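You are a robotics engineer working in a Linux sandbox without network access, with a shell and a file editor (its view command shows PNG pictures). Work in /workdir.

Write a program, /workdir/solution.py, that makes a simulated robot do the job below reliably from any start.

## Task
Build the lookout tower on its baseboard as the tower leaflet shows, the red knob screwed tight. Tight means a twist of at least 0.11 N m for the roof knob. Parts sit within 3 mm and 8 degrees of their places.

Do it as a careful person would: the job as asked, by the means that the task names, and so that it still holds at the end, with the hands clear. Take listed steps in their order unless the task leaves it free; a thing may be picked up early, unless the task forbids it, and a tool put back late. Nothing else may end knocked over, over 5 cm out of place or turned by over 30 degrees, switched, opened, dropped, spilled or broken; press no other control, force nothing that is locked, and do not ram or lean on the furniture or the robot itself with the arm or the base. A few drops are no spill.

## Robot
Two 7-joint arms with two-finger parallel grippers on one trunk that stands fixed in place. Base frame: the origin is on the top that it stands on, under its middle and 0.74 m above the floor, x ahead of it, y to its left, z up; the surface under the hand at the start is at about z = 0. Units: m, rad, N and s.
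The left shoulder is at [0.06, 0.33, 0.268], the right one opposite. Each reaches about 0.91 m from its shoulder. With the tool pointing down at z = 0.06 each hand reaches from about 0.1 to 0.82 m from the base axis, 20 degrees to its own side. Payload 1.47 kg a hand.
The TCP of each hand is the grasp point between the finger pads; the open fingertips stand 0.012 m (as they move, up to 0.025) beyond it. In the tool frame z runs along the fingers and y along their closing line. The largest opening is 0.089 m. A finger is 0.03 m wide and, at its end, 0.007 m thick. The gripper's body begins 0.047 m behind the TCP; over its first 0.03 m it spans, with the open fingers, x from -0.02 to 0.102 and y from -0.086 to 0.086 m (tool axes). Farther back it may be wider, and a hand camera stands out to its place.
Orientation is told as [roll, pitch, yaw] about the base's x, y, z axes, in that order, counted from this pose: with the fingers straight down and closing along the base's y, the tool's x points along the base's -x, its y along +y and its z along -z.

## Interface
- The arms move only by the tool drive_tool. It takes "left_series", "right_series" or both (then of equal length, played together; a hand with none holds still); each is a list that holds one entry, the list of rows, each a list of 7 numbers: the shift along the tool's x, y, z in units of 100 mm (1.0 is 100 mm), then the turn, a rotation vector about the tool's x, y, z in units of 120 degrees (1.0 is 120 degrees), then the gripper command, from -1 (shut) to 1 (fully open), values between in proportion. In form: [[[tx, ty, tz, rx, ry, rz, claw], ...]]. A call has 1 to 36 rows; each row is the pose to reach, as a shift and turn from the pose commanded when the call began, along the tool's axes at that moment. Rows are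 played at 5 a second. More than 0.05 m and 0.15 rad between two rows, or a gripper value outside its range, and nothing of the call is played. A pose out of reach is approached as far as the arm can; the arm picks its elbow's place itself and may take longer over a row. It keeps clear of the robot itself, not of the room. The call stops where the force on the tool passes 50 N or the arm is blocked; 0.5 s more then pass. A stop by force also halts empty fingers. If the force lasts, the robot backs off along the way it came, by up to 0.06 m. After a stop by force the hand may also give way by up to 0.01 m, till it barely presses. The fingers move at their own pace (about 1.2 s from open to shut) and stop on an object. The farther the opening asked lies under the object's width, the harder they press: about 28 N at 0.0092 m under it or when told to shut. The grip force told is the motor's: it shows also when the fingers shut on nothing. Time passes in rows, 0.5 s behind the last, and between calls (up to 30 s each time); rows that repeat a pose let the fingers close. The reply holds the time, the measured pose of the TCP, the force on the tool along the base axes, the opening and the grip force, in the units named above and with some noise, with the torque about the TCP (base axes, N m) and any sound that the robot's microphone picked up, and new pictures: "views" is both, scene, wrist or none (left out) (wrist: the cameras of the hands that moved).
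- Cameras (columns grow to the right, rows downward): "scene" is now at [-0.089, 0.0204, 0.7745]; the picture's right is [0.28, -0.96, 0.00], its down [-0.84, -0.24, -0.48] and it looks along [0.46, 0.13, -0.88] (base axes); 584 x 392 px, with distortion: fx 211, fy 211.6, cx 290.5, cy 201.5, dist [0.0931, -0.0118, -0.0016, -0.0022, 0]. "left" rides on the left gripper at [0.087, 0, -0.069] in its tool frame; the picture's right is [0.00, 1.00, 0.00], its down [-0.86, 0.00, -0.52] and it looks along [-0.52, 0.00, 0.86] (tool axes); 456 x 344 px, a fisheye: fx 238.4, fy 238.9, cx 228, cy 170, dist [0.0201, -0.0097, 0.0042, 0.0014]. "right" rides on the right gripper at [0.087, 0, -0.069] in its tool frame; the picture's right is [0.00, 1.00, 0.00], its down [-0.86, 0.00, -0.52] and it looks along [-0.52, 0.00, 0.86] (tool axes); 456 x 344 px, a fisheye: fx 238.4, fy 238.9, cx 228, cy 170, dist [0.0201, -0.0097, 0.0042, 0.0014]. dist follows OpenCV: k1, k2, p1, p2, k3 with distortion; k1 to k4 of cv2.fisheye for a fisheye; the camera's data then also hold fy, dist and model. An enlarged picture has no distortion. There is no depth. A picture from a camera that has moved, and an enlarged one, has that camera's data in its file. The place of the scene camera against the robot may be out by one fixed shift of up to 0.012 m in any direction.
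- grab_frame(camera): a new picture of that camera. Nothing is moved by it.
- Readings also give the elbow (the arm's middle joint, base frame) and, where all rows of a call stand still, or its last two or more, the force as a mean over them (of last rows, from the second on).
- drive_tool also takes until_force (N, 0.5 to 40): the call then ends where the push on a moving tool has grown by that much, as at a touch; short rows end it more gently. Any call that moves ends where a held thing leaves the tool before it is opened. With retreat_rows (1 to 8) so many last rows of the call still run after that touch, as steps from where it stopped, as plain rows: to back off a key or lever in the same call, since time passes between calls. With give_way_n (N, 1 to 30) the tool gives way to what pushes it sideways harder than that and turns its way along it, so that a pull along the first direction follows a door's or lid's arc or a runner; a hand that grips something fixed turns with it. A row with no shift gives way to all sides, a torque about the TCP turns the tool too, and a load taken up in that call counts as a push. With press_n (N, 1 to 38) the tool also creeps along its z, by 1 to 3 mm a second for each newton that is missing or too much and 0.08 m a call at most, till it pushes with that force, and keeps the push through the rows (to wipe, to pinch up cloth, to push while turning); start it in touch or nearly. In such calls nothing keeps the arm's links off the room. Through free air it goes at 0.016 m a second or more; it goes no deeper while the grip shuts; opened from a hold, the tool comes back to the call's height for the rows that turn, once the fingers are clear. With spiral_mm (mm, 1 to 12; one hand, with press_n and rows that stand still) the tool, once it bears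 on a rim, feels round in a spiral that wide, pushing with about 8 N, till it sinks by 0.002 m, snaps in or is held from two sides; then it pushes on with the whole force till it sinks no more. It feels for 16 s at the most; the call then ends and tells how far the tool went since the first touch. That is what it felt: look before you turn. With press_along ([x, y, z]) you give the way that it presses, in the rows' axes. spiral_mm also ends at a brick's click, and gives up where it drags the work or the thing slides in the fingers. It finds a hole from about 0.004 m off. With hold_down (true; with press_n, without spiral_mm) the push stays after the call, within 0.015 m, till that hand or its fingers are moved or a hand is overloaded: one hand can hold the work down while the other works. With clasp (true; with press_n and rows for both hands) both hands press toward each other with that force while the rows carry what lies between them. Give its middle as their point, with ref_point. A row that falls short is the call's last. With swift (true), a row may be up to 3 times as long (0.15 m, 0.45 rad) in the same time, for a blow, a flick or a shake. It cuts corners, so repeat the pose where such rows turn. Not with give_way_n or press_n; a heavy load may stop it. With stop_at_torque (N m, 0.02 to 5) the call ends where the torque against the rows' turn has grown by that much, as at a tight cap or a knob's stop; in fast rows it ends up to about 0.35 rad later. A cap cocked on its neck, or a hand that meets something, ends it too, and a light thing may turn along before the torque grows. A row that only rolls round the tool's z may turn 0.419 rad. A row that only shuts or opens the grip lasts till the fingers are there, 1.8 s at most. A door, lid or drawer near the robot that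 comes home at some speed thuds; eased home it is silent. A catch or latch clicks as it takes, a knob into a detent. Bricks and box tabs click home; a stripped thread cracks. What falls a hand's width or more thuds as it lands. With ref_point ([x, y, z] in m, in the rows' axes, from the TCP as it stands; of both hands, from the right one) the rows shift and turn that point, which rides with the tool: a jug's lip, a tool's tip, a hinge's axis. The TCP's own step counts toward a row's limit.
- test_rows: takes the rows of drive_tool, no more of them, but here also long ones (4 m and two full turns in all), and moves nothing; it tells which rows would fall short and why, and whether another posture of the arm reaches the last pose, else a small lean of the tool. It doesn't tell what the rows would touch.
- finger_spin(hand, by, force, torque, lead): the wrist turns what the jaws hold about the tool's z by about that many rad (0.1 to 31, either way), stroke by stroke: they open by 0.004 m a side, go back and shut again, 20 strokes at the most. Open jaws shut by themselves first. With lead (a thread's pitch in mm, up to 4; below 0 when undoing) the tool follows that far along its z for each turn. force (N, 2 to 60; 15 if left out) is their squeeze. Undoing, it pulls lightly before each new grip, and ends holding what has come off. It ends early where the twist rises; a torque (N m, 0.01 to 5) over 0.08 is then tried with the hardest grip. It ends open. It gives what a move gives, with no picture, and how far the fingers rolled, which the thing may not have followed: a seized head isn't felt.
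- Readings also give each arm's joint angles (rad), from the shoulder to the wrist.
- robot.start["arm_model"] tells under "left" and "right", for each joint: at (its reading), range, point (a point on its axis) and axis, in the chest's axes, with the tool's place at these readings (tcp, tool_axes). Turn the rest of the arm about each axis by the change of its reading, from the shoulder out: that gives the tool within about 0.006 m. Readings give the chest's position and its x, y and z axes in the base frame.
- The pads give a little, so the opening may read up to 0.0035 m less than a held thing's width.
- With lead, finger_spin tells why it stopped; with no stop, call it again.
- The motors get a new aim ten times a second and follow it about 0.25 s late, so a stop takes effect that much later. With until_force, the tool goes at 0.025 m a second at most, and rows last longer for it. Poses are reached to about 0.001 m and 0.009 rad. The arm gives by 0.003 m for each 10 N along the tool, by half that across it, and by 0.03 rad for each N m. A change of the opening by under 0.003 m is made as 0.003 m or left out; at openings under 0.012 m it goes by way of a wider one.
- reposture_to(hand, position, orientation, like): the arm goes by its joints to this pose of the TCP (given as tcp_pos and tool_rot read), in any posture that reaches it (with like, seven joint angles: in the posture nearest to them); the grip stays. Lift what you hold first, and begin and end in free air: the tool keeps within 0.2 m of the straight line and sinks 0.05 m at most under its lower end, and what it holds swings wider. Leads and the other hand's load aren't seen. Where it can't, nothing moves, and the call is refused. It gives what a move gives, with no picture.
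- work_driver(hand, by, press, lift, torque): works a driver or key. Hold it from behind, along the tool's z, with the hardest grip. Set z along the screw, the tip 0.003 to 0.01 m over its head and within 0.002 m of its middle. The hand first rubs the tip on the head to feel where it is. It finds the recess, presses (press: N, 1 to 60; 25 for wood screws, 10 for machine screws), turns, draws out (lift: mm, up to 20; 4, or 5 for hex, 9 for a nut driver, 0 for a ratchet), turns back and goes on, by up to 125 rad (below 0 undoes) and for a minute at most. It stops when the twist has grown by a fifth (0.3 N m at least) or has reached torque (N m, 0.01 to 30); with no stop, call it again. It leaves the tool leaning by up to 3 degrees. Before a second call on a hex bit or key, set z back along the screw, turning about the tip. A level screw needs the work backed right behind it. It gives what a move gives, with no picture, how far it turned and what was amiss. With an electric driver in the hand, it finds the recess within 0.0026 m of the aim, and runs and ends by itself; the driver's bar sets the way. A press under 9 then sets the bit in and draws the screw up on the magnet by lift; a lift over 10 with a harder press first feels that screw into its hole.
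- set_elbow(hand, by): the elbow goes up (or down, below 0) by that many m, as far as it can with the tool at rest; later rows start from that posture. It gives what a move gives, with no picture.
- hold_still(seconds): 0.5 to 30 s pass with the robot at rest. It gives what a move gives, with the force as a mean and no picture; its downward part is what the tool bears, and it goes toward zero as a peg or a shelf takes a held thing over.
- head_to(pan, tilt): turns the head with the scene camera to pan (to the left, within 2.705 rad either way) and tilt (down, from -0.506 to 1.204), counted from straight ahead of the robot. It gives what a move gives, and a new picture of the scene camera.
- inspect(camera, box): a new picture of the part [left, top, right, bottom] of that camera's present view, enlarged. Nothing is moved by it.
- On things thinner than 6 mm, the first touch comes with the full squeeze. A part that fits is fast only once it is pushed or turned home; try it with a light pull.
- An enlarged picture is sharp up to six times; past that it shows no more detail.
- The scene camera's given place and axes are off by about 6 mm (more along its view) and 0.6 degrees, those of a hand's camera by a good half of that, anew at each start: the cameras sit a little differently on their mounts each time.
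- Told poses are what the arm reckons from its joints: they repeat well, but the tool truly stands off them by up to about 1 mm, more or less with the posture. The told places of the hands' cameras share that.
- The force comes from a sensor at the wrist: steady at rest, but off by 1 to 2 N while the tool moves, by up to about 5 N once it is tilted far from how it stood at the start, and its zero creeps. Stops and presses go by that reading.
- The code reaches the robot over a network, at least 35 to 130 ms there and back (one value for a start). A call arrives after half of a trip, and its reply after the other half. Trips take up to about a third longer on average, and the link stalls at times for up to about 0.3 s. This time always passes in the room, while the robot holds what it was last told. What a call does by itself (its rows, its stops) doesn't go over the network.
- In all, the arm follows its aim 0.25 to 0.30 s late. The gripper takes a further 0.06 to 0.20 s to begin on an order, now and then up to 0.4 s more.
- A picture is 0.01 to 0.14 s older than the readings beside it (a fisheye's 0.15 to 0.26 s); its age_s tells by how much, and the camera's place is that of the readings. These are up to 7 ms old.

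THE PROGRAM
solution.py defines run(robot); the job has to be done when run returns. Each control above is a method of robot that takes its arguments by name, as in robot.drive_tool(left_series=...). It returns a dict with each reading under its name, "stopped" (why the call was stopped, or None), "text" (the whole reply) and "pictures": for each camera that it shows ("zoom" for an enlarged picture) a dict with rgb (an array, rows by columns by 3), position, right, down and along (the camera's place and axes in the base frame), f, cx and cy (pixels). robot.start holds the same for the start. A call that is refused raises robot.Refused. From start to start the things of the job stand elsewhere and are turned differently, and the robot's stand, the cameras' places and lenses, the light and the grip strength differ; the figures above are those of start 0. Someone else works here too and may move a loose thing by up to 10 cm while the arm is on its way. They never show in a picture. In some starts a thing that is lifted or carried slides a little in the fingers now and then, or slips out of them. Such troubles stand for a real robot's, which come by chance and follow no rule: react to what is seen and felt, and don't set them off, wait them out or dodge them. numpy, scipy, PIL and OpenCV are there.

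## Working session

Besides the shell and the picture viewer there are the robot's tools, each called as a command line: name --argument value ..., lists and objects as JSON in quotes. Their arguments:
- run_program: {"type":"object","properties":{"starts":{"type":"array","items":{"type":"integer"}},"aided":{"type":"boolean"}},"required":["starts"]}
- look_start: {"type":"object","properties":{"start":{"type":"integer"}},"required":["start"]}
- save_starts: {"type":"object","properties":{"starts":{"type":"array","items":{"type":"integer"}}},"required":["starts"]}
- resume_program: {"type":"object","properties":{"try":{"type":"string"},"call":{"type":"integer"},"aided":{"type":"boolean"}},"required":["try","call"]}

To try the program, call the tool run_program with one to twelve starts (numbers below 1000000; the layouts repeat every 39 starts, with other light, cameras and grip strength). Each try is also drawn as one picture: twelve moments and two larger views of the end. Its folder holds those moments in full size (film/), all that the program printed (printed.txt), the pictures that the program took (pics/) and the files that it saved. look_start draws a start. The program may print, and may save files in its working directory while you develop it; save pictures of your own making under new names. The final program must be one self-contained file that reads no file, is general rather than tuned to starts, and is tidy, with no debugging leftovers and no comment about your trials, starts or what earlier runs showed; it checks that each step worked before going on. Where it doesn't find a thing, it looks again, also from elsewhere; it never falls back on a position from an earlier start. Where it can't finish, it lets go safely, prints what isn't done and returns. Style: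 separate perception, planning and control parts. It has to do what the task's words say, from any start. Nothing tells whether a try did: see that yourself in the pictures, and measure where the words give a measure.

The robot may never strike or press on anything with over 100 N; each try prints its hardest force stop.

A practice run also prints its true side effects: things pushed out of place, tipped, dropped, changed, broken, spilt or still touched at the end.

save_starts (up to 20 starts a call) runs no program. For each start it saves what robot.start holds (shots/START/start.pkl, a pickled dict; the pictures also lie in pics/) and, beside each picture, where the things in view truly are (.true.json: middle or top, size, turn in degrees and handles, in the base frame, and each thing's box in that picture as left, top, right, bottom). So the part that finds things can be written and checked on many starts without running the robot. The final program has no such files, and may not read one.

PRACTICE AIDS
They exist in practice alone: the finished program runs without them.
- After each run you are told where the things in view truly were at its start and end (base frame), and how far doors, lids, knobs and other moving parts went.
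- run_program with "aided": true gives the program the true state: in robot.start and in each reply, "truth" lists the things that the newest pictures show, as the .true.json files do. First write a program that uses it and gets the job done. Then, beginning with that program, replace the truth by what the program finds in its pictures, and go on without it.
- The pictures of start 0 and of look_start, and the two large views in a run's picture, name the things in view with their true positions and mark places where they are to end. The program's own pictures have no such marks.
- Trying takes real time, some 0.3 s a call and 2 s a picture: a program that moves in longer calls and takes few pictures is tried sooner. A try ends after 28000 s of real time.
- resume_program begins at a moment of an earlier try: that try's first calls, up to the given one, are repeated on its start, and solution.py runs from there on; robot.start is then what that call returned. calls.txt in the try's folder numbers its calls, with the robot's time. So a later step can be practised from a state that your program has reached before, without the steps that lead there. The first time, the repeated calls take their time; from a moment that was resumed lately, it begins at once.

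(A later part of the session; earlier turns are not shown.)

View /tmp/m.png

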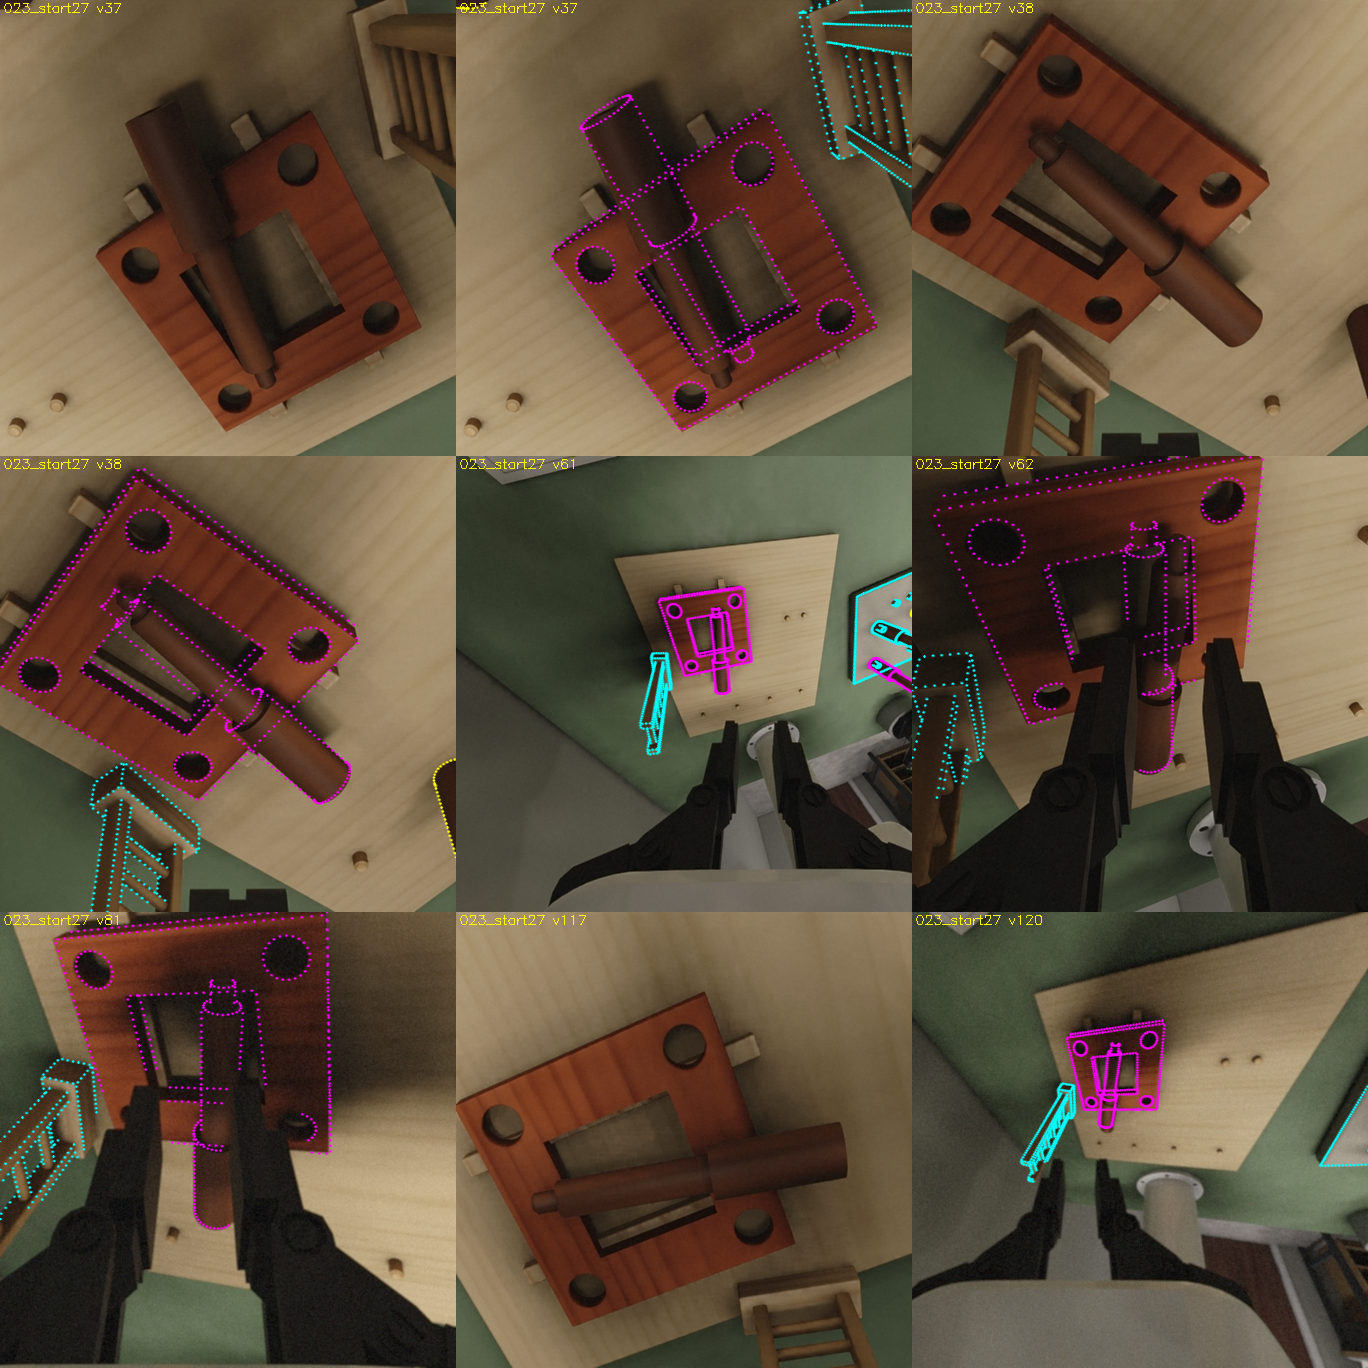

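```bash
cd /workdir; grep -v '^    ' runs/023_start28/log.txt | grep -v 'around\|tower \[' | cut -c1-200 | sed -n 15,70p; cat dev/p45_grasp.py
```

```text
#66 transfer leg 1 leg at [0.205 0.502 0.067] tilt 0 left 15deg/42/0.1>15deg/42/0.0
#72 follow leg [0.26,0.65,0.] 0.82
#75 follow leg [-0.57,-0.12,0.01] 0.88
#77 width 0.014 0.014
#78 TROUBLE leg 1 the leg slipped out of the fingers
#89 find leg 0 False
#98 find leg 0.62 (array([0.0557, 0.5052, 0.0106]), np.float64(89.83250605305166))
#98 review [0.21,0.5,0.02] []
#107 transfer leg 1 leg at [0.205 0.44  0.067] tilt 0 left 15deg/42/0.6>15deg/42/0.0
#112 follow leg [-0.51,0.08,0.] 0.78
#115 follow leg [-0.33,-0.16,0.01] 0.88
#117 width 0.014 0.014
#120 load 0.96 [-0.08,-0.37,-0.13] [0.01,0.15,-0.]
#128 load 0.98 [0.25,0.23,0.1] [0.02,0.09,-0.01]
#131 load 0.97 [-0.43,-0.09,-0.15] [0.01,0.11,-0.]
#133 short leg 1 -0.1 [0.45,0.18]
#137 seat leg 1 [0.08,-0.02,-0.09] 0 0.93
#137 transfer leg 2 leg at [0.204 0.379 0.067] tilt 0 left 30deg/42/0.2>30deg/42/0.1
#142 follow leg [-0.49,0.31,0.] 0.89
#145 follow leg [-0.37,-0.34,0.01] 0.89
#147 width 0.0137 0.014
#150 load 0.96 [-0.36,0.03,-0.3] [-0.11,0.34,0.07]
#158 load 0.98 [0.16,-0.26,0.14] [-0.02,-0.06,0.01]
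#161 load 0.98 [-0.03,0.11,-0.01] [0.,0.23,-0.]
#163 short leg 2 -0.2 [-0.14,0.37]
#167 seat leg 2 [-0.04,0.06,0.29] 0.1 0.9
#167 transfer leg 3 leg at [0.203 0.316 0.067] tilt 0 left 30deg/42/0.2>30deg/42/0.1
#172 follow leg [-0.11,0.47,0.] 0.89
#175 follow leg [-0.9,-0.2,0.01] 0.84
#177 width 0.014 0.014
#180 load 0.96 [-0.12,-0.25,-0.39] [-0.,0.31,0.]
#188 load 0.98 [1.85,0.38,1.02] [-0.06,0.09,0.03]
#191 load 0.97 [0.14,-0.14,0.29] [-0.,0.1,0.]
#193 short leg 3 -0.1 [-0.13,0.1]
#197 seat leg 3 [-0.05,0.08,-0.07] 0 0.97
#197 TROUBLE leg 4 no way to take the leg
#209 review [0.07,0.45,0.02] []
#209 TROUBLE leg 4 no way to take the leg
#218 review [0.06,0.45,0.02] []
#218 TROUBLE leg 4 no way to take the leg
#227 review [0.07,0.45,0.02] []
#227 TROUBLE leg 4 no way to take the leg
#236 review [0.06,0.45,0.02] []
#236 TROUBLE leg 4 no way to take the leg
#245 review [0.06,0.45,0.02] []
#245 TROUBLE leg 4 no way to take the leg
#254 review [0.06,0.45,0.02] []
#254 TROUBLE leg 4 no way to take the leg
#263 review [0.07,0.45,0.02] []
#263 TROUBLE leg 4 no way to take the leg
#272 review [0.06,0.45,0.02] []
#272 TROUBLE leg 4 no way to take the leg
#281 review [0.06,0.45,0.02] []
#281 TROUBLE leg 4 no way to take the leg
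#290 review [0.06,0.45,0.02] []
#290 TROUBLE leg 4 no way to take the leg

class Hold:
    """How one hand meets a part at one place. `way` holds the shifts that lead up from there to the posture `high`."""

    def __init__(self, grasp, place, opening, way, high, cost):
        self.grasp, self.place, self.opening = grasp, place, opening
        self.way, self.high, self.cost = way, high, cost

    @property
    def tool(self):
        return self.place @ self.grasp.tool


class Site:
    """A part at one place, and the holds that one arm has on it there. `slack` is taken off the safety margins."""

    RISES = np.concatenate([np.arange(0, 40, 8), np.arange(40, 150, 15), np.arange(160, 321, 20)]) * MM

    def __init__(self, pilot, thing, place, skip=(), seat=False, slack=0.0):
        self.pilot, self.world, self.thing = pilot, pilot.world, thing
        self.skip, self.seat, self.slack = [thing, *skip], seat, slack
        self.standing = Thing(thing.part, place)
        if thing.part.round and 0.1 < tilt_of(place) < 3.0:
            across = unit(np.cross(EZ, place[:3, 2]))
            place = pose(place[:3, 3], np.column_stack([across, np.cross(place[:3, 2], across), place[:3, 2]]))
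        self.places = place @ thing.part.turns
        self.known = {}

    def ways(self):
        """The shifts by which the hand may leave: straight up, or up and toward the side with the most room.

        Seats are left straight up, but for the ladder's, which is left outward past the platform's edge.
        """
        def way(sidestep, span):
            return np.outer(self.RISES, EZ) + np.outer(np.clip((self.RISES - 16 * MM) / span, 0, 1), sidestep)

        if self.seat:
            return [way(-0.025 * self.standing.place[:3, 1] * (self.thing.part is LADDER), 16 * MM)]
        sides = np.array([heading(angle) for angle in np.arange(16) * np.pi / 8])
        probes = self.standing.middle + 0.06 * sides[:, None] + np.outer([0.05, 0.13, 0.21], EZ)
        room = self.world.gaps(probes, 0.15, self.skip)[:, 1:].min(1)
        return [way(np.zeros(3), 1.0), way(0.08 * sides[room.argmax()], 84 * MM)]

    def _room(self, tools, width, with_part):
        """The gripper's gap over the floor and its gap from all else; the floor is known best."""
        centres, radii = gripper_balls(round(width / MM))
        centres = carried(tools, centres)
        gaps = self.world.gaps(centres, radii, self.skip)
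        around = gaps[:, 1:].min(1) + self.slack
        if with_part:
            around = np.minimum(around, self.standing.gaps(centres, radii).min(1) + 1.0 * MM)
        return gaps[:, 0], around

    def _opening(self, risen, grasp):
        """The opening with which the fingers pass the part and its neighbours best, and the room then left."""
        options = []
        for extra in (0.028, 0.018, 0.011, 0.007):
            opening = min(grasp.width + extra, MAX_OPENING)
            floor, around = self._room(risen[:15], opening, True)
            options.append((min(around.min(), 9 * MM) if floor.min() > 0.8 * MM else -1.0, opening))
            if options[-1][0] >= 9 * MM:
                break
        return max(options)

    def _top(self, risen, joints, grasp):
        """How far up along risen the hand has to go before it can travel, its posture there, and the cost if that is low."""
        load = Load(self.thing, grasp)
        postures, reached = self.pilot.arm.solve(risen, seeds=joints)
        links = np.where(reached, self.pilot.link_gaps(postures).min(1), -1)
        gaps = self.pilot.hand_gaps(risen, grasp.width, load, self.skip)
        room, headroom = gaps[:, :-1].min(1), gaps[:, -1]
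        passable = np.cumprod((links > 0.006) & (room > min(room[0], 0) - 1.5 * MM)) > 0
        free = np.flatnonzero(passable & (room > 0.6 * AIR) & (self.RISES > 0.045))
        if not len(free):
            return None, None, np.inf
        lack = np.maximum(AIR + 0.005 - np.minimum(headroom, room)[free], 0)
        top = free[np.argmin(lack)]
        return top, postures[top], 6 * lack.min()

    def hold(self, grasp):
        """The best hold with this grasp, or None."""
        if grasp not in self.known:
            self.known[grasp] = self._best_hold(grasp)
        return self.known[grasp]

    def _best_hold(self, grasp):
        tools = self.places @ grasp.tool
        cases = np.flatnonzero(tools[:, 2, 2] < 0.1)
        centres, radii = gripper_balls(round(grasp.width / MM))
        cases = cases[(tools[cases, 2, :3] @ centres.T + tools[cases, 2, 3:] - radii).min(1) > 0.8 * MM]
        if not len(cases):
            return None
        floor, around = self._room(tools[cases], grasp.width, False)
        usable = (floor > 0.8 * MM) & (around > 2 * MM)
        if not usable.any():
            return None
        cases, floor = cases[usable], floor[usable]
        joints, costs = self.pilot.postures(tools[cases])
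        costs = costs + 0.5 * (1 + tools[cases, 2, 2]) + 150 * np.maximum(2.5 * MM - floor, 0) + self.pilot.wariness(tools[cases])
        best = None
        for k, (detour, way) in itertools.product(np.argsort(costs), enumerate(self.ways)):
            tool, cost = tools[cases[k]], costs[k] + 0.5 * detour
            if cost >= (best.cost if best else np.inf):
                continue
            risen = np.array([shifted(tool, shift) for shift in way])
            room, opening = self._opening(risen, grasp)
            if room < 2.2 * MM:
                continue
            top, high, lowness = self._top(risen, joints[k], grasp)
            hidden = self.world.blocked_share(apply(tool, CAMERA_IN_TOOL), self.standing.middle, self.standing, self.skip)
            cost += lowness + 0.02 * (9 - room / MM) ** 2 + 2 * hidden * (self.thing.part is LEG)
            if cost < (best.cost if best else np.inf):
                best = Hold(grasp, self.places[cases[k]], opening, way[:top + 1], high, cost)
        return best


class Transfer:
    """One hand takes a part up and puts it down, on its seat or for a new grasp."""

    def __init__(self, side, thing, pick, put, final):
        self.side, self.thing, self.pick, self.put, self.final = side, thing, pick, put, final
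        self.cost = pick.cost + put.cost + pick.grasp.cost


class Planner:
    """Chooses the next transfer that brings a part nearer to its seat."""

    GOOD_ENOUGH = 3.0
    TOO_WARY = 1.8

    def __init__(self, world, pilots):
        self.world, self.pilots = world, pilots
        self.rescued = collections.Counter()

    def _sites(self, thing, place, **options):
        return {side: Site(pilot, thing, place, **options) for side, pilot in self.pilots.items()}

    def _transfer(self, thing, sources, targets, limit=np.inf):
        """The cheapest transfer between two places that costs less than limit, or None."""
        best = None
        for side in SIDES:
            final = targets[side].seat
            crossing = 2.5 * max(0.0, abs(thing.middle[1] - self.world.arms[side].shoulder[1]) - 0.3)
            for grasp in thing.part.grasps:
                if grasp.cost + crossing >= limit:
                    break
                pick = (grasp.fits or not final) and sources[side].hold(grasp)
                put = pick and grasp.cost + crossing + pick.cost < limit and targets[side].hold(grasp)
                if put:
                    transfer = Transfer(side, thing, pick, put, final)
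                    transfer.cost += crossing
                    if transfer.cost < limit and self._passable(transfer):
                        best, limit = transfer, transfer.cost
        return best

    def _passable(self, transfer):
        pilot, pick = self.pilots[transfer.side], transfer.pick
        return (pilot.route(pilot.parking, pick.high, pick.opening)
                and pilot.route(pick.high, transfer.put.high, pick.grasp.width, Load(transfer.thing, pick.grasp)))

    def free_spots(self, thing, count):
        """Level places with much room around them, apart from each other."""
        world = self.world
        spots = table_points(np.arange(0.14, 0.43, 0.02), np.arange(world.table_edge + 0.15, world.wall - 0.15, 0.02)).reshape(-1, 3)
        spots[:, 2] = world.level_at(spots)
        disc = table_points(*[np.arange(-40, 41, 8) * MM] * 2).reshape(-1, 3)
        disc = disc[np.linalg.norm(disc, axis=1) < 41 * MM]
        spots = spots[np.all(world.level_at(spots[:, None] + disc) == spots[:, 2:], 1) & (spots[:, 2] < BOARD_TOP * MM)]
        spots = spots[world.floor_gaps(spots[:, None] + disc + EZ * 6 * MM, 0.0).min(1) > 4 * MM]
        room = [np.linalg.norm(spots[:, None, :2] - apply(other.place, other.part.shape.skin)[:, :2], axis=2).min(1)
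                for other in world.parts + world.leaflets if other is not thing]
        room += [np.linalg.norm(spots[:, :2] - centre[:2], axis=1) - radius
                 for centre, radius in [(np.zeros(3), 0.06)] + [(arm.shoulder, 0.12) for arm in world.arms.values()]]
        room = np.min(room, 0)
        chosen = []
        for k in np.argsort(0.12 * np.linalg.norm(spots - thing.middle, axis=1) - np.minimum(room, 0.12)):
            if room[k] > 0.035 and all(np.linalg.norm(spots[k] - spot) > 0.075 for spot in chosen):
                chosen.append(spots[k])
        return chosen[:count]

    def _rests(self, thing, tilt):
        part = thing.part
        period = 2 * np.pi if tilt else 2 * np.pi / (part.symmetry or 1e9)
        rests = [part.resting(spot, yaw, tilt) for spot in self.free_spots(thing, 7) for yaw in np.arange(0, period, np.pi / 6)]
        return [rest for rest in rests if self.world.floor_gaps(apply(rest, part.shape.skin) + EZ * 5 * MM, 0.0).min() > 4 * MM]

    def _put_down(self, thing, sources, tilt, goals=None):
        """The cheapest transfer to a rest at that tilt, from which the goals are reached if there are any."""
        best, limit = None, np.inf
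        if not any(site.hold(grasp) for site in sources.values() for grasp in thing.part.grasps):
            return None
        for tried, rest in enumerate(self._rests(thing, tilt)):
            if limit < self.GOOD_ENOUGH + 0.06 * tried:
                break
            sites = self._sites(thing, rest)
            transfer = self._transfer(thing, sources, sites, limit)
            onward = transfer and goals and self._transfer(thing, sites, goals, limit - transfer.cost)
            if transfer and (onward or not goals):
                transfer.cost += onward.cost if onward else 0.0
                if transfer.cost < limit:
                    best, limit = transfer, transfer.cost
        return best

    def hold_for(self, side, load, place, final):
        """The hold with which a part that is in the hand already goes to that place, or None."""
        return Site(self.pilots[side], load.thing, place, seat=final).hold(load.grasp)

    def rest_for(self, side, load, joints):
        """A hold with which a part that is in the hand can be put down somewhere, or None."""
        for tilt in load.thing.part.stages:
            holds = filter(None, (self.hold_for(side, load, rest, False) for rest in self._rests(load.thing, tilt)))
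            for hold in sorted(holds, key=lambda hold: hold.cost):
                if self.pilots[side].route(joints, hold.high, load.grasp.width, load):
                    return hold
        return None

    def plan(self, step):
        """The next transfer for the step's part, or for a loose part that has to be moved first; or None.

        A grasp that has gone wrong more than once is only tried again if all other options have fared as badly.
        """
        doubtful = []
        for transfer in filter(None, itertools.chain(self._rescues(step), self._options(step, 0.0), self._options(step, 4 * MM))):
            wariness = self.pilots[transfer.side].wariness([transfer.pick.tool])[0]
            if wariness < self.TOO_WARY:
                return transfer
            doubtful.append((wariness + 0.1 * transfer.cost, transfer))
        return min(doubtful, key=lambda entry: entry[0], default=(0, None))[1]

    def _rescues(self, step):
        """Parts for later steps are moved out while the tower does not yet shut them in."""
        for thing in self.world.loose:
            if thing.part is not step.part and self.rescued[thing.part] < 3 and self._will_be_shut_in(thing):
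                sources = self._sites(thing, thing.place)
                for transfer in filter(None, (self._put_down(thing, sources, tilt) for tilt in thing.part.stages)):
                    self.rescued[thing.part] += 1
                    yield transfer

    def _will_be_shut_in(self, thing):
        """Whether no hand will have an easy hold on the part once the tower is built up to its step."""
        tower = self.world.tower
        if np.linalg.norm(thing.middle[:2] - tower.place[:2, 3]) > 0.25:
            return False
        earlier = itertools.takewhile(lambda step: step.part is not thing.part, tower.steps_left)
        later = copy.copy(self.world)
        later.parts = tower.things + [Thing(step.part, tower.seat(step)) for step in earlier]
        sites = [Site(pilot.in_world(later), thing, thing.place) for pilot in self.pilots.values()]
        holds = (site.hold(grasp) for grasp in thing.part.grasps for site in sites)
        return not any(hold and hold.cost < self.GOOD_ENOUGH for hold in holds)

    def _options(self, step, slack):
        """Straight to the seat; stood up for a new grasp; another part cleared away; laid down for a new grasp."""
        loose, seat = self.world.loose, self.world.tower.seat(step)
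        sources = {thing: self._sites(thing, thing.place, slack=slack) for thing in loose}
        seats = {thing: self._sites(thing, seat, seat=True) for thing in loose if thing.part is step.part}
        direct = (self._transfer(thing, sources[thing], seats[thing]) for thing in seats)
        yield min(filter(None, direct), key=lambda transfer: transfer.cost, default=None)
        for thing in seats:
            yield self._put_down(thing, sources[thing], 0, seats[thing])
        for thing, other in itertools.product(seats, loose):
            if other is not thing and self._in_the_way(other, thing, seat):
                yield from (self._put_down(other, sources[other], tilt) for tilt in other.part.stages)
        for thing, tilt in itertools.product(seats, step.part.stages[1:]):
            for upright in self._rests(thing, 0)[:1] * (tilt > 60):
                yield self._put_down(thing, sources[thing], tilt, self._sites(thing, upright))
            yield self._put_down(thing, sources[thing], tilt)
        for thing in seats:
            yield self._put_down(thing, sources[thing], 0)

    def _in_the_way(self, other, thing, seat):
        """Whether the thing or its seat has no hold, but would have one without the other part."""
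        for place, grasps in ((thing.place, thing.part.grasps), (seat, [grasp for grasp in thing.part.grasps if grasp.fits])):
            if np.linalg.norm(other.middle - place[:3, 3]) < 0.2:
                now, without = (any(site.hold(grasp) for site in self._sites(thing, place, skip=skip).values() for grasp in grasps)
                                for skip in ((), [other]))
                if without and not now:
                    return True
        return False
```

View /workdir/runs/023_start28/film.png

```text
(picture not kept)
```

```bash
cd /workdir; cat dev/p40_pilot.py dev/why.py dev/t_seq.py
```

```text
# ======================================================================================
# Planning
# ======================================================================================

def carried(tools, points):
    """Points of the tool's frame for each of the tool poses."""
    return np.einsum('nij,kj->nki', tools[:, :3, :3], points) + tools[:, None, :3, 3]


def ball_gaps(centres, radii, other_centres, other_radii):
    distances = np.linalg.norm(centres[..., :, None, :] - other_centres[..., None, :, :], axis=-1)
    return (distances - radii[:, None] - other_radii).min((-1, -2))


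class Load:
    """A thing in a hand, and the grasp by which it is held."""

    def __init__(self, thing, grasp):
        self.thing, self.grasp = thing, grasp
        self.rests_tried = 0

    @property
    def in_tool(self):
        return inverse(self.grasp.tool)

    @property
    def points(self):
        return apply(self.in_tool, self.thing.part.shape.skin)


class Pilot:
    """Finds free postures and ways for one arm while the other one stands still."""

    SWIVELS = (0.0, 0.45, -0.45, 0.9, -0.9)
    HAND_CENTRES = np.array([[0, -45, -45], [0, 45, -45], [0, -25, -5], [0, 25, -5], [0, 0, -110], [85, 0, -80]]) * MM
    HAND_RADII = np.array([50, 50, 35, 35, 58, 28]) * MM
    SHOULDER_BULGE = 0.143

    def __init__(self, world, side):
        self.world, self.side, self.arm = world, side, world.arms[side]
        self.other_side = SIDES[side == 'left']
        self.other_joints = None
        self.mishaps = []

    def in_world(self, world):
        """The same pilot among other things."""
        pilot = copy.copy(self)
        pilot.world = world
        return pilot

    def _other_balls(self):
        other = self.world.arms[self.other_side]
        centres, radii = other.balls(self.other_joints)
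        hand = carried(other.forward(self.other_joints)[0], self.HAND_CENTRES)
        return np.vstack([centres[0], hand[0]]), np.concatenate([radii, self.HAND_RADII])

    def link_gaps(self, joints):
        """How far the links stay off the room, the things and the other arm, and the hand off the links."""
        world = self.world
        centres, radii = self.arm.balls(joints)
        hand = carried(self.arm.forward(joints)[0], self.HAND_CENTRES)
        outer = np.s_[:, 4:]
        gaps = [world.room_gaps(centres, radii).min(1), world.floor_gaps(centres, radii).min(1),
                world.thing_gaps(centres, radii).min(1), world.column_gaps(centres, radii, [self.other_side]).min(1),
                (np.linalg.norm(hand - world.arms[self.other_side].shoulder, axis=2) - self.HAND_RADII).min(1) - self.SHOULDER_BULGE,
                world.column_gaps(centres[outer], radii[4:], [self.side]).min(1) + 0.012,
                ball_gaps(hand, self.HAND_RADII, centres[:, :2], radii[:2]) + AIR]
        if self.other_joints is not None:
            gaps.append(ball_gaps(np.concatenate([centres, hand], 1), np.concatenate([radii, self.HAND_RADII]),
                                  *self._other_balls()) - 0.02)
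        return np.stack(gaps, 1)

    def hand_gaps(self, tools, width, load=None, skip=()):
        """How far the gripper and its load stay off everything, and above whatever may stand on the table."""
        centres, radii = gripper_balls(round(width / MM))
        if load:
            centres, radii = np.vstack([centres, load.points]), np.concatenate([radii, np.zeros(len(load.points))])
        centres = carried(tools, centres)
        headroom = (centres[..., 2] - radii).min(1) - self.world.TALLEST
        return np.column_stack([self.world.gaps(centres, radii, [load.thing, *skip] if load else skip), headroom])

    def gaps(self, joints, width, load=None):
        return np.hstack([self.link_gaps(joints), self.hand_gaps(self.arm.forward(joints)[0], width, load)])

    def postures(self, tools):
        """For each tool pose the handiest free posture and what it costs (inf where there is none)."""
        tools = np.asarray(tools).reshape(-1, 4, 4)
        best, costs = np.zeros((len(tools), 7)), np.full(len(tools), np.inf)
        for swivel in self.SWIVELS:
            open_cases = np.flatnonzero(costs > abs(swivel) + 0.3)
            if not len(open_cases):
                break
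            joints, reached = self.arm.solve(tools[open_cases], swivel)
            if not reached.any():
                continue
            joints, cases = joints[reached], open_cases[reached]
            gaps = self.link_gaps(joints).min(1)
            cost = np.where(gaps < 0.008, np.inf, abs(swivel) + 25 * np.maximum(0.04 - gaps, 0) + self.arm.strain(joints))
            better = cost < costs[cases]
            best[cases[better]], costs[cases[better]] = joints[better], cost[better]
        return best, costs

    def wariness(self, tools):
        """A cost for tool poses like those at which something has gone wrong before."""
        distances = np.array([[apart(tool, mishap) for mishap in self.mishaps] for tool in tools]).reshape(len(tools), -1, 2)
        near, alike = np.moveaxis(np.exp(-(distances / [0.04, 0.5]) ** 2), 2, 0)
        return (near * (0.5 + alike)).sum(1)

    def free_between(self, a, b, width, load):
        """Whether the joints can go straight from a to b; near its ends the way may be as tight as they are."""
        shares = np.linspace(0, 1, int(np.abs(b - a)[:6].sum() / 0.04 + abs(b[6] - a[6]) / 0.15) + 3)
        gaps = self.gaps(a + shares[:, None] * (b - a), width, load)
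        return bool(np.all(gaps >= np.minimum(AIR, np.minimum(gaps[0], gaps[-1]) - 2 * MM)))

    def _stopovers(self, start, goal):
        tools = self.arm.forward([start, (start + goal) / 2, goal])[0]
        inward = np.array([0.3, 0.45 * self.arm.shoulder[1], 0.42])
        vias = []
        for joints, tool in zip((start, (start + goal) / 2, goal), tools):
            upright = turn_onto(tool[:3, 2], -EZ) @ tool[:3, :3]
            targets = [shifted(tool, EZ * lift) for lift in (0.05, 0.11, 0.2)]
            targets += [pose(tool[:3, 3] + (inward - tool[:3, 3]) * share, upright) for share in (0.4, 1.0)]
            targets += [pose([*tool[:2, 3], height], upright) for height in (0.3, 0.42)]
            solved, reached = self.arm.solve(targets, seeds=joints)
            vias += list(solved[reached])
        return vias

    def route(self, start, goal, width, load=None):
        """Postures to pass from start to goal, or None."""
        if self.free_between(start, goal, width, load):
            return [goal]
        vias = self._stopovers(start, goal)
        nodes = [start, goal] + [via for via in vias if self.gaps(via[None], width, load).min() >= AIR]
        queue, done = [(0.0, 0.0, [0])], set()
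        while queue:
            _, length, way = heapq.heappop(queue)
            if way[-1] in done or (len(way) > 1 and not self.free_between(nodes[way[-2]], nodes[way[-1]], width, load)):
                continue
            if way[-1] == 1:
                return [nodes[k] for k in way[1:]]
            done.add(way[-1])
            for k in set(range(len(nodes))) - done:
                further = length + 0.3 + self.arm.travel(nodes[way[-1]], nodes[k])
                heapq.heappush(queue, (further + self.arm.travel(nodes[k], goal), further, way + [k]))
        return None

    def hops(self, a, b):
        """Cuts the straight way of the joints into pieces along which the tool keeps near a straight line."""
        path = self.arm.forward(a + np.linspace(0, 1, 15)[:, None] * (b - a))[0][:, :3, 3]
        chord = path[0] + np.linspace(0, 1, 15)[:, None] * (path[-1] - path[0])
        if np.linalg.norm(path - chord, axis=1).max() < 0.12 and path[:, 2].min() > min(path[0, 2], path[-1, 2]) - 0.03:
            return [b]
        return self.hops(a, (a + b) / 2) + self.hops((a + b) / 2, b)

    def parking(self):
        """A posture high on the arm's own side."""
        outer = min(self.world.wall - 0.17, 0.5) if self.side == 'left' else -0.5
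        tools = np.array([pose((x, outer * share, z), turn(EZ * yaw) @ TOOL_DOWN) for share in (1, 0.85)
                          for x, z in ((0.26, 0.46), (0.3, 0.42)) for yaw in (np.pi, 2.4, -2.4)])
        joints, costs = self.postures(tools)
        costs[self.hand_gaps(tools, MAX_OPENING).min(1) < AIR] = np.inf
        return joints[np.argmin(costs + 0.05 * np.arange(len(costs)))]

    def viewpoints(self, target, distance, slants, width, aim=None):
        """Free postures from which the camera sees the target, or the thing aimed at: joints, sights and costs."""
        tools, sights, costs = [], [], []
        for slant, yaw, stretch in itertools.product(slants, np.radians(np.arange(0, 360, 20)), (1.0, 1.25, 1.55)):
            pitch = max(slant - 0.45, 0.0)
            axes = turn(EZ * yaw) @ turn(-EY * pitch) @ TOOL_DOWN
            for sideways in (0.0, -0.3, 0.3):
                sights.append(axes @ unit([-np.tan(slant - pitch), np.tan(sideways), 1]))
                tools.append(pose(target - sights[-1] * distance * stretch - axes @ CAMERA_IN_TOOL, axes))
                costs.append(3 * (stretch - 1) + 0.5 * abs(sideways))
        tools, sights, costs = np.array(tools), np.array(sights), np.array(costs)
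        cases = np.flatnonzero(self.hand_gaps(tools, width).min(1) > AIR + 0.008)
        joints, strain = self.postures(tools[cases])
        cases, joints, strain = (values[np.isfinite(strain)] for values in (cases, joints, strain))
        eyes = carried(tools[cases], CAMERA_IN_TOOL[None])[:, 0]
        blocked = [self.world.blocked_share(eye, target, aim) for eye in eyes]
        return joints, sights[cases], costs[cases] + strain + 4 * np.array(blocked)
def why(pl,thing,sides=SIDES,show=6):
  for side in sides:
    S=Site(pl.pilots[side],thing,thing.place); c=collections.Counter(); best=[]
    for g in thing.part.grasps:
        tools=S.places@g.tool; cases=np.flatnonzero(tools[:,2,2]<0.1)
        if not len(cases): c['up']+=1; continue
        fl,ar=S._room(tools[cases],g.width,False); ok=(fl>0.8*MM)&(ar>2*MM)
        k=np.argmax(np.minimum(fl-0.8*MM,ar-2*MM)); best.append((round(min(fl[k]-0.8*MM,ar[k]-2*MM)/MM,1),round(fl[k]/MM,1),round(ar[k]/MM,1),round(g.width/MM),tools[cases[k],:3,2].round(2).tolist(),tools[cases[k],:3,1].round(2).tolist()))
        if not ok.any(): c['floor' if (fl<0.8*MM).all() else 'around']+=1; continue
        j,cost=S.pilot.postures(tools[cases[ok]])
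        if not np.isfinite(cost).any():
            jj,re=S.pilot.arm.solve(tools[cases[ok]]); c['posture' if re.any() else 'reach']+=1
            continue
        h=S.hold(g)
        if h: c['ok' if S.pilot.route(S.pilot.parking,h.high,h.opening) else 'route']+=1
        else:
            t=tools[cases[ok]][np.argmin(cost)]; room=max(S._opening(np.array([shifted(t,s) for s in way]),g) for way in S.ways)
            c['opening' if room[0]<2.2*MM else 'way']+=1
    print(side,dict(c)); 
  for b in sorted(best,reverse=True)[:show]: print('  ',b)
exec(open('/workdir/dev/load.py').read())
def world_of(path):
    start=pickle.load(open(path+'/start.pkl','rb')); d=pickle.load(open(path+'/world.pkl','rb'))
    w=World(start,d['wall']); w.wall_doubt=0.008
    for l,(P,m) in zip(w.leaflets,d['leaflets']): l.place,l.margin=P,m
    w.boards=[Thing(PARTS[n],P) for n,P in d['boards']]; w.parts=[Thing(PARTS[n],P) for n,P in d['parts']]
    w.tower=Tower(w.parts[0])
    return w
def simulate(w,label,verbose=True,steps=STEPS):
    pl=planner_of(w); out=[]; t0=time.time()
    for step in steps:
        for k in range(6):
            t1=time.time(); tr=pl.plan(step)
            if tr is None: out.append(f'{step.label} NOPLAN {time.time()-t1:.0f}s'); break
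            d=describe(tr)+(f' {time.time()-t1:.0f}s' if time.time()-t1>3 else '')
            if verbose or tr.cost>2 or not tr.final: out.append(d)
            tr.thing.place=tr.put.place
            if tr.final: w.tower.built[step]=tr.thing; break
        else: out.append('LOOP')
    print(label,f'{time.time()-t0:.0f}s',' | '.join(out),flush=True)
if __name__=='__main__':
    for path in SURVEYS:
        if len(sys.argv)>1 and path.split('start')[1] not in sys.argv[1:]: continue
        simulate(world_of(path),path.split('start')[1],len(sys.argv)==2)
```

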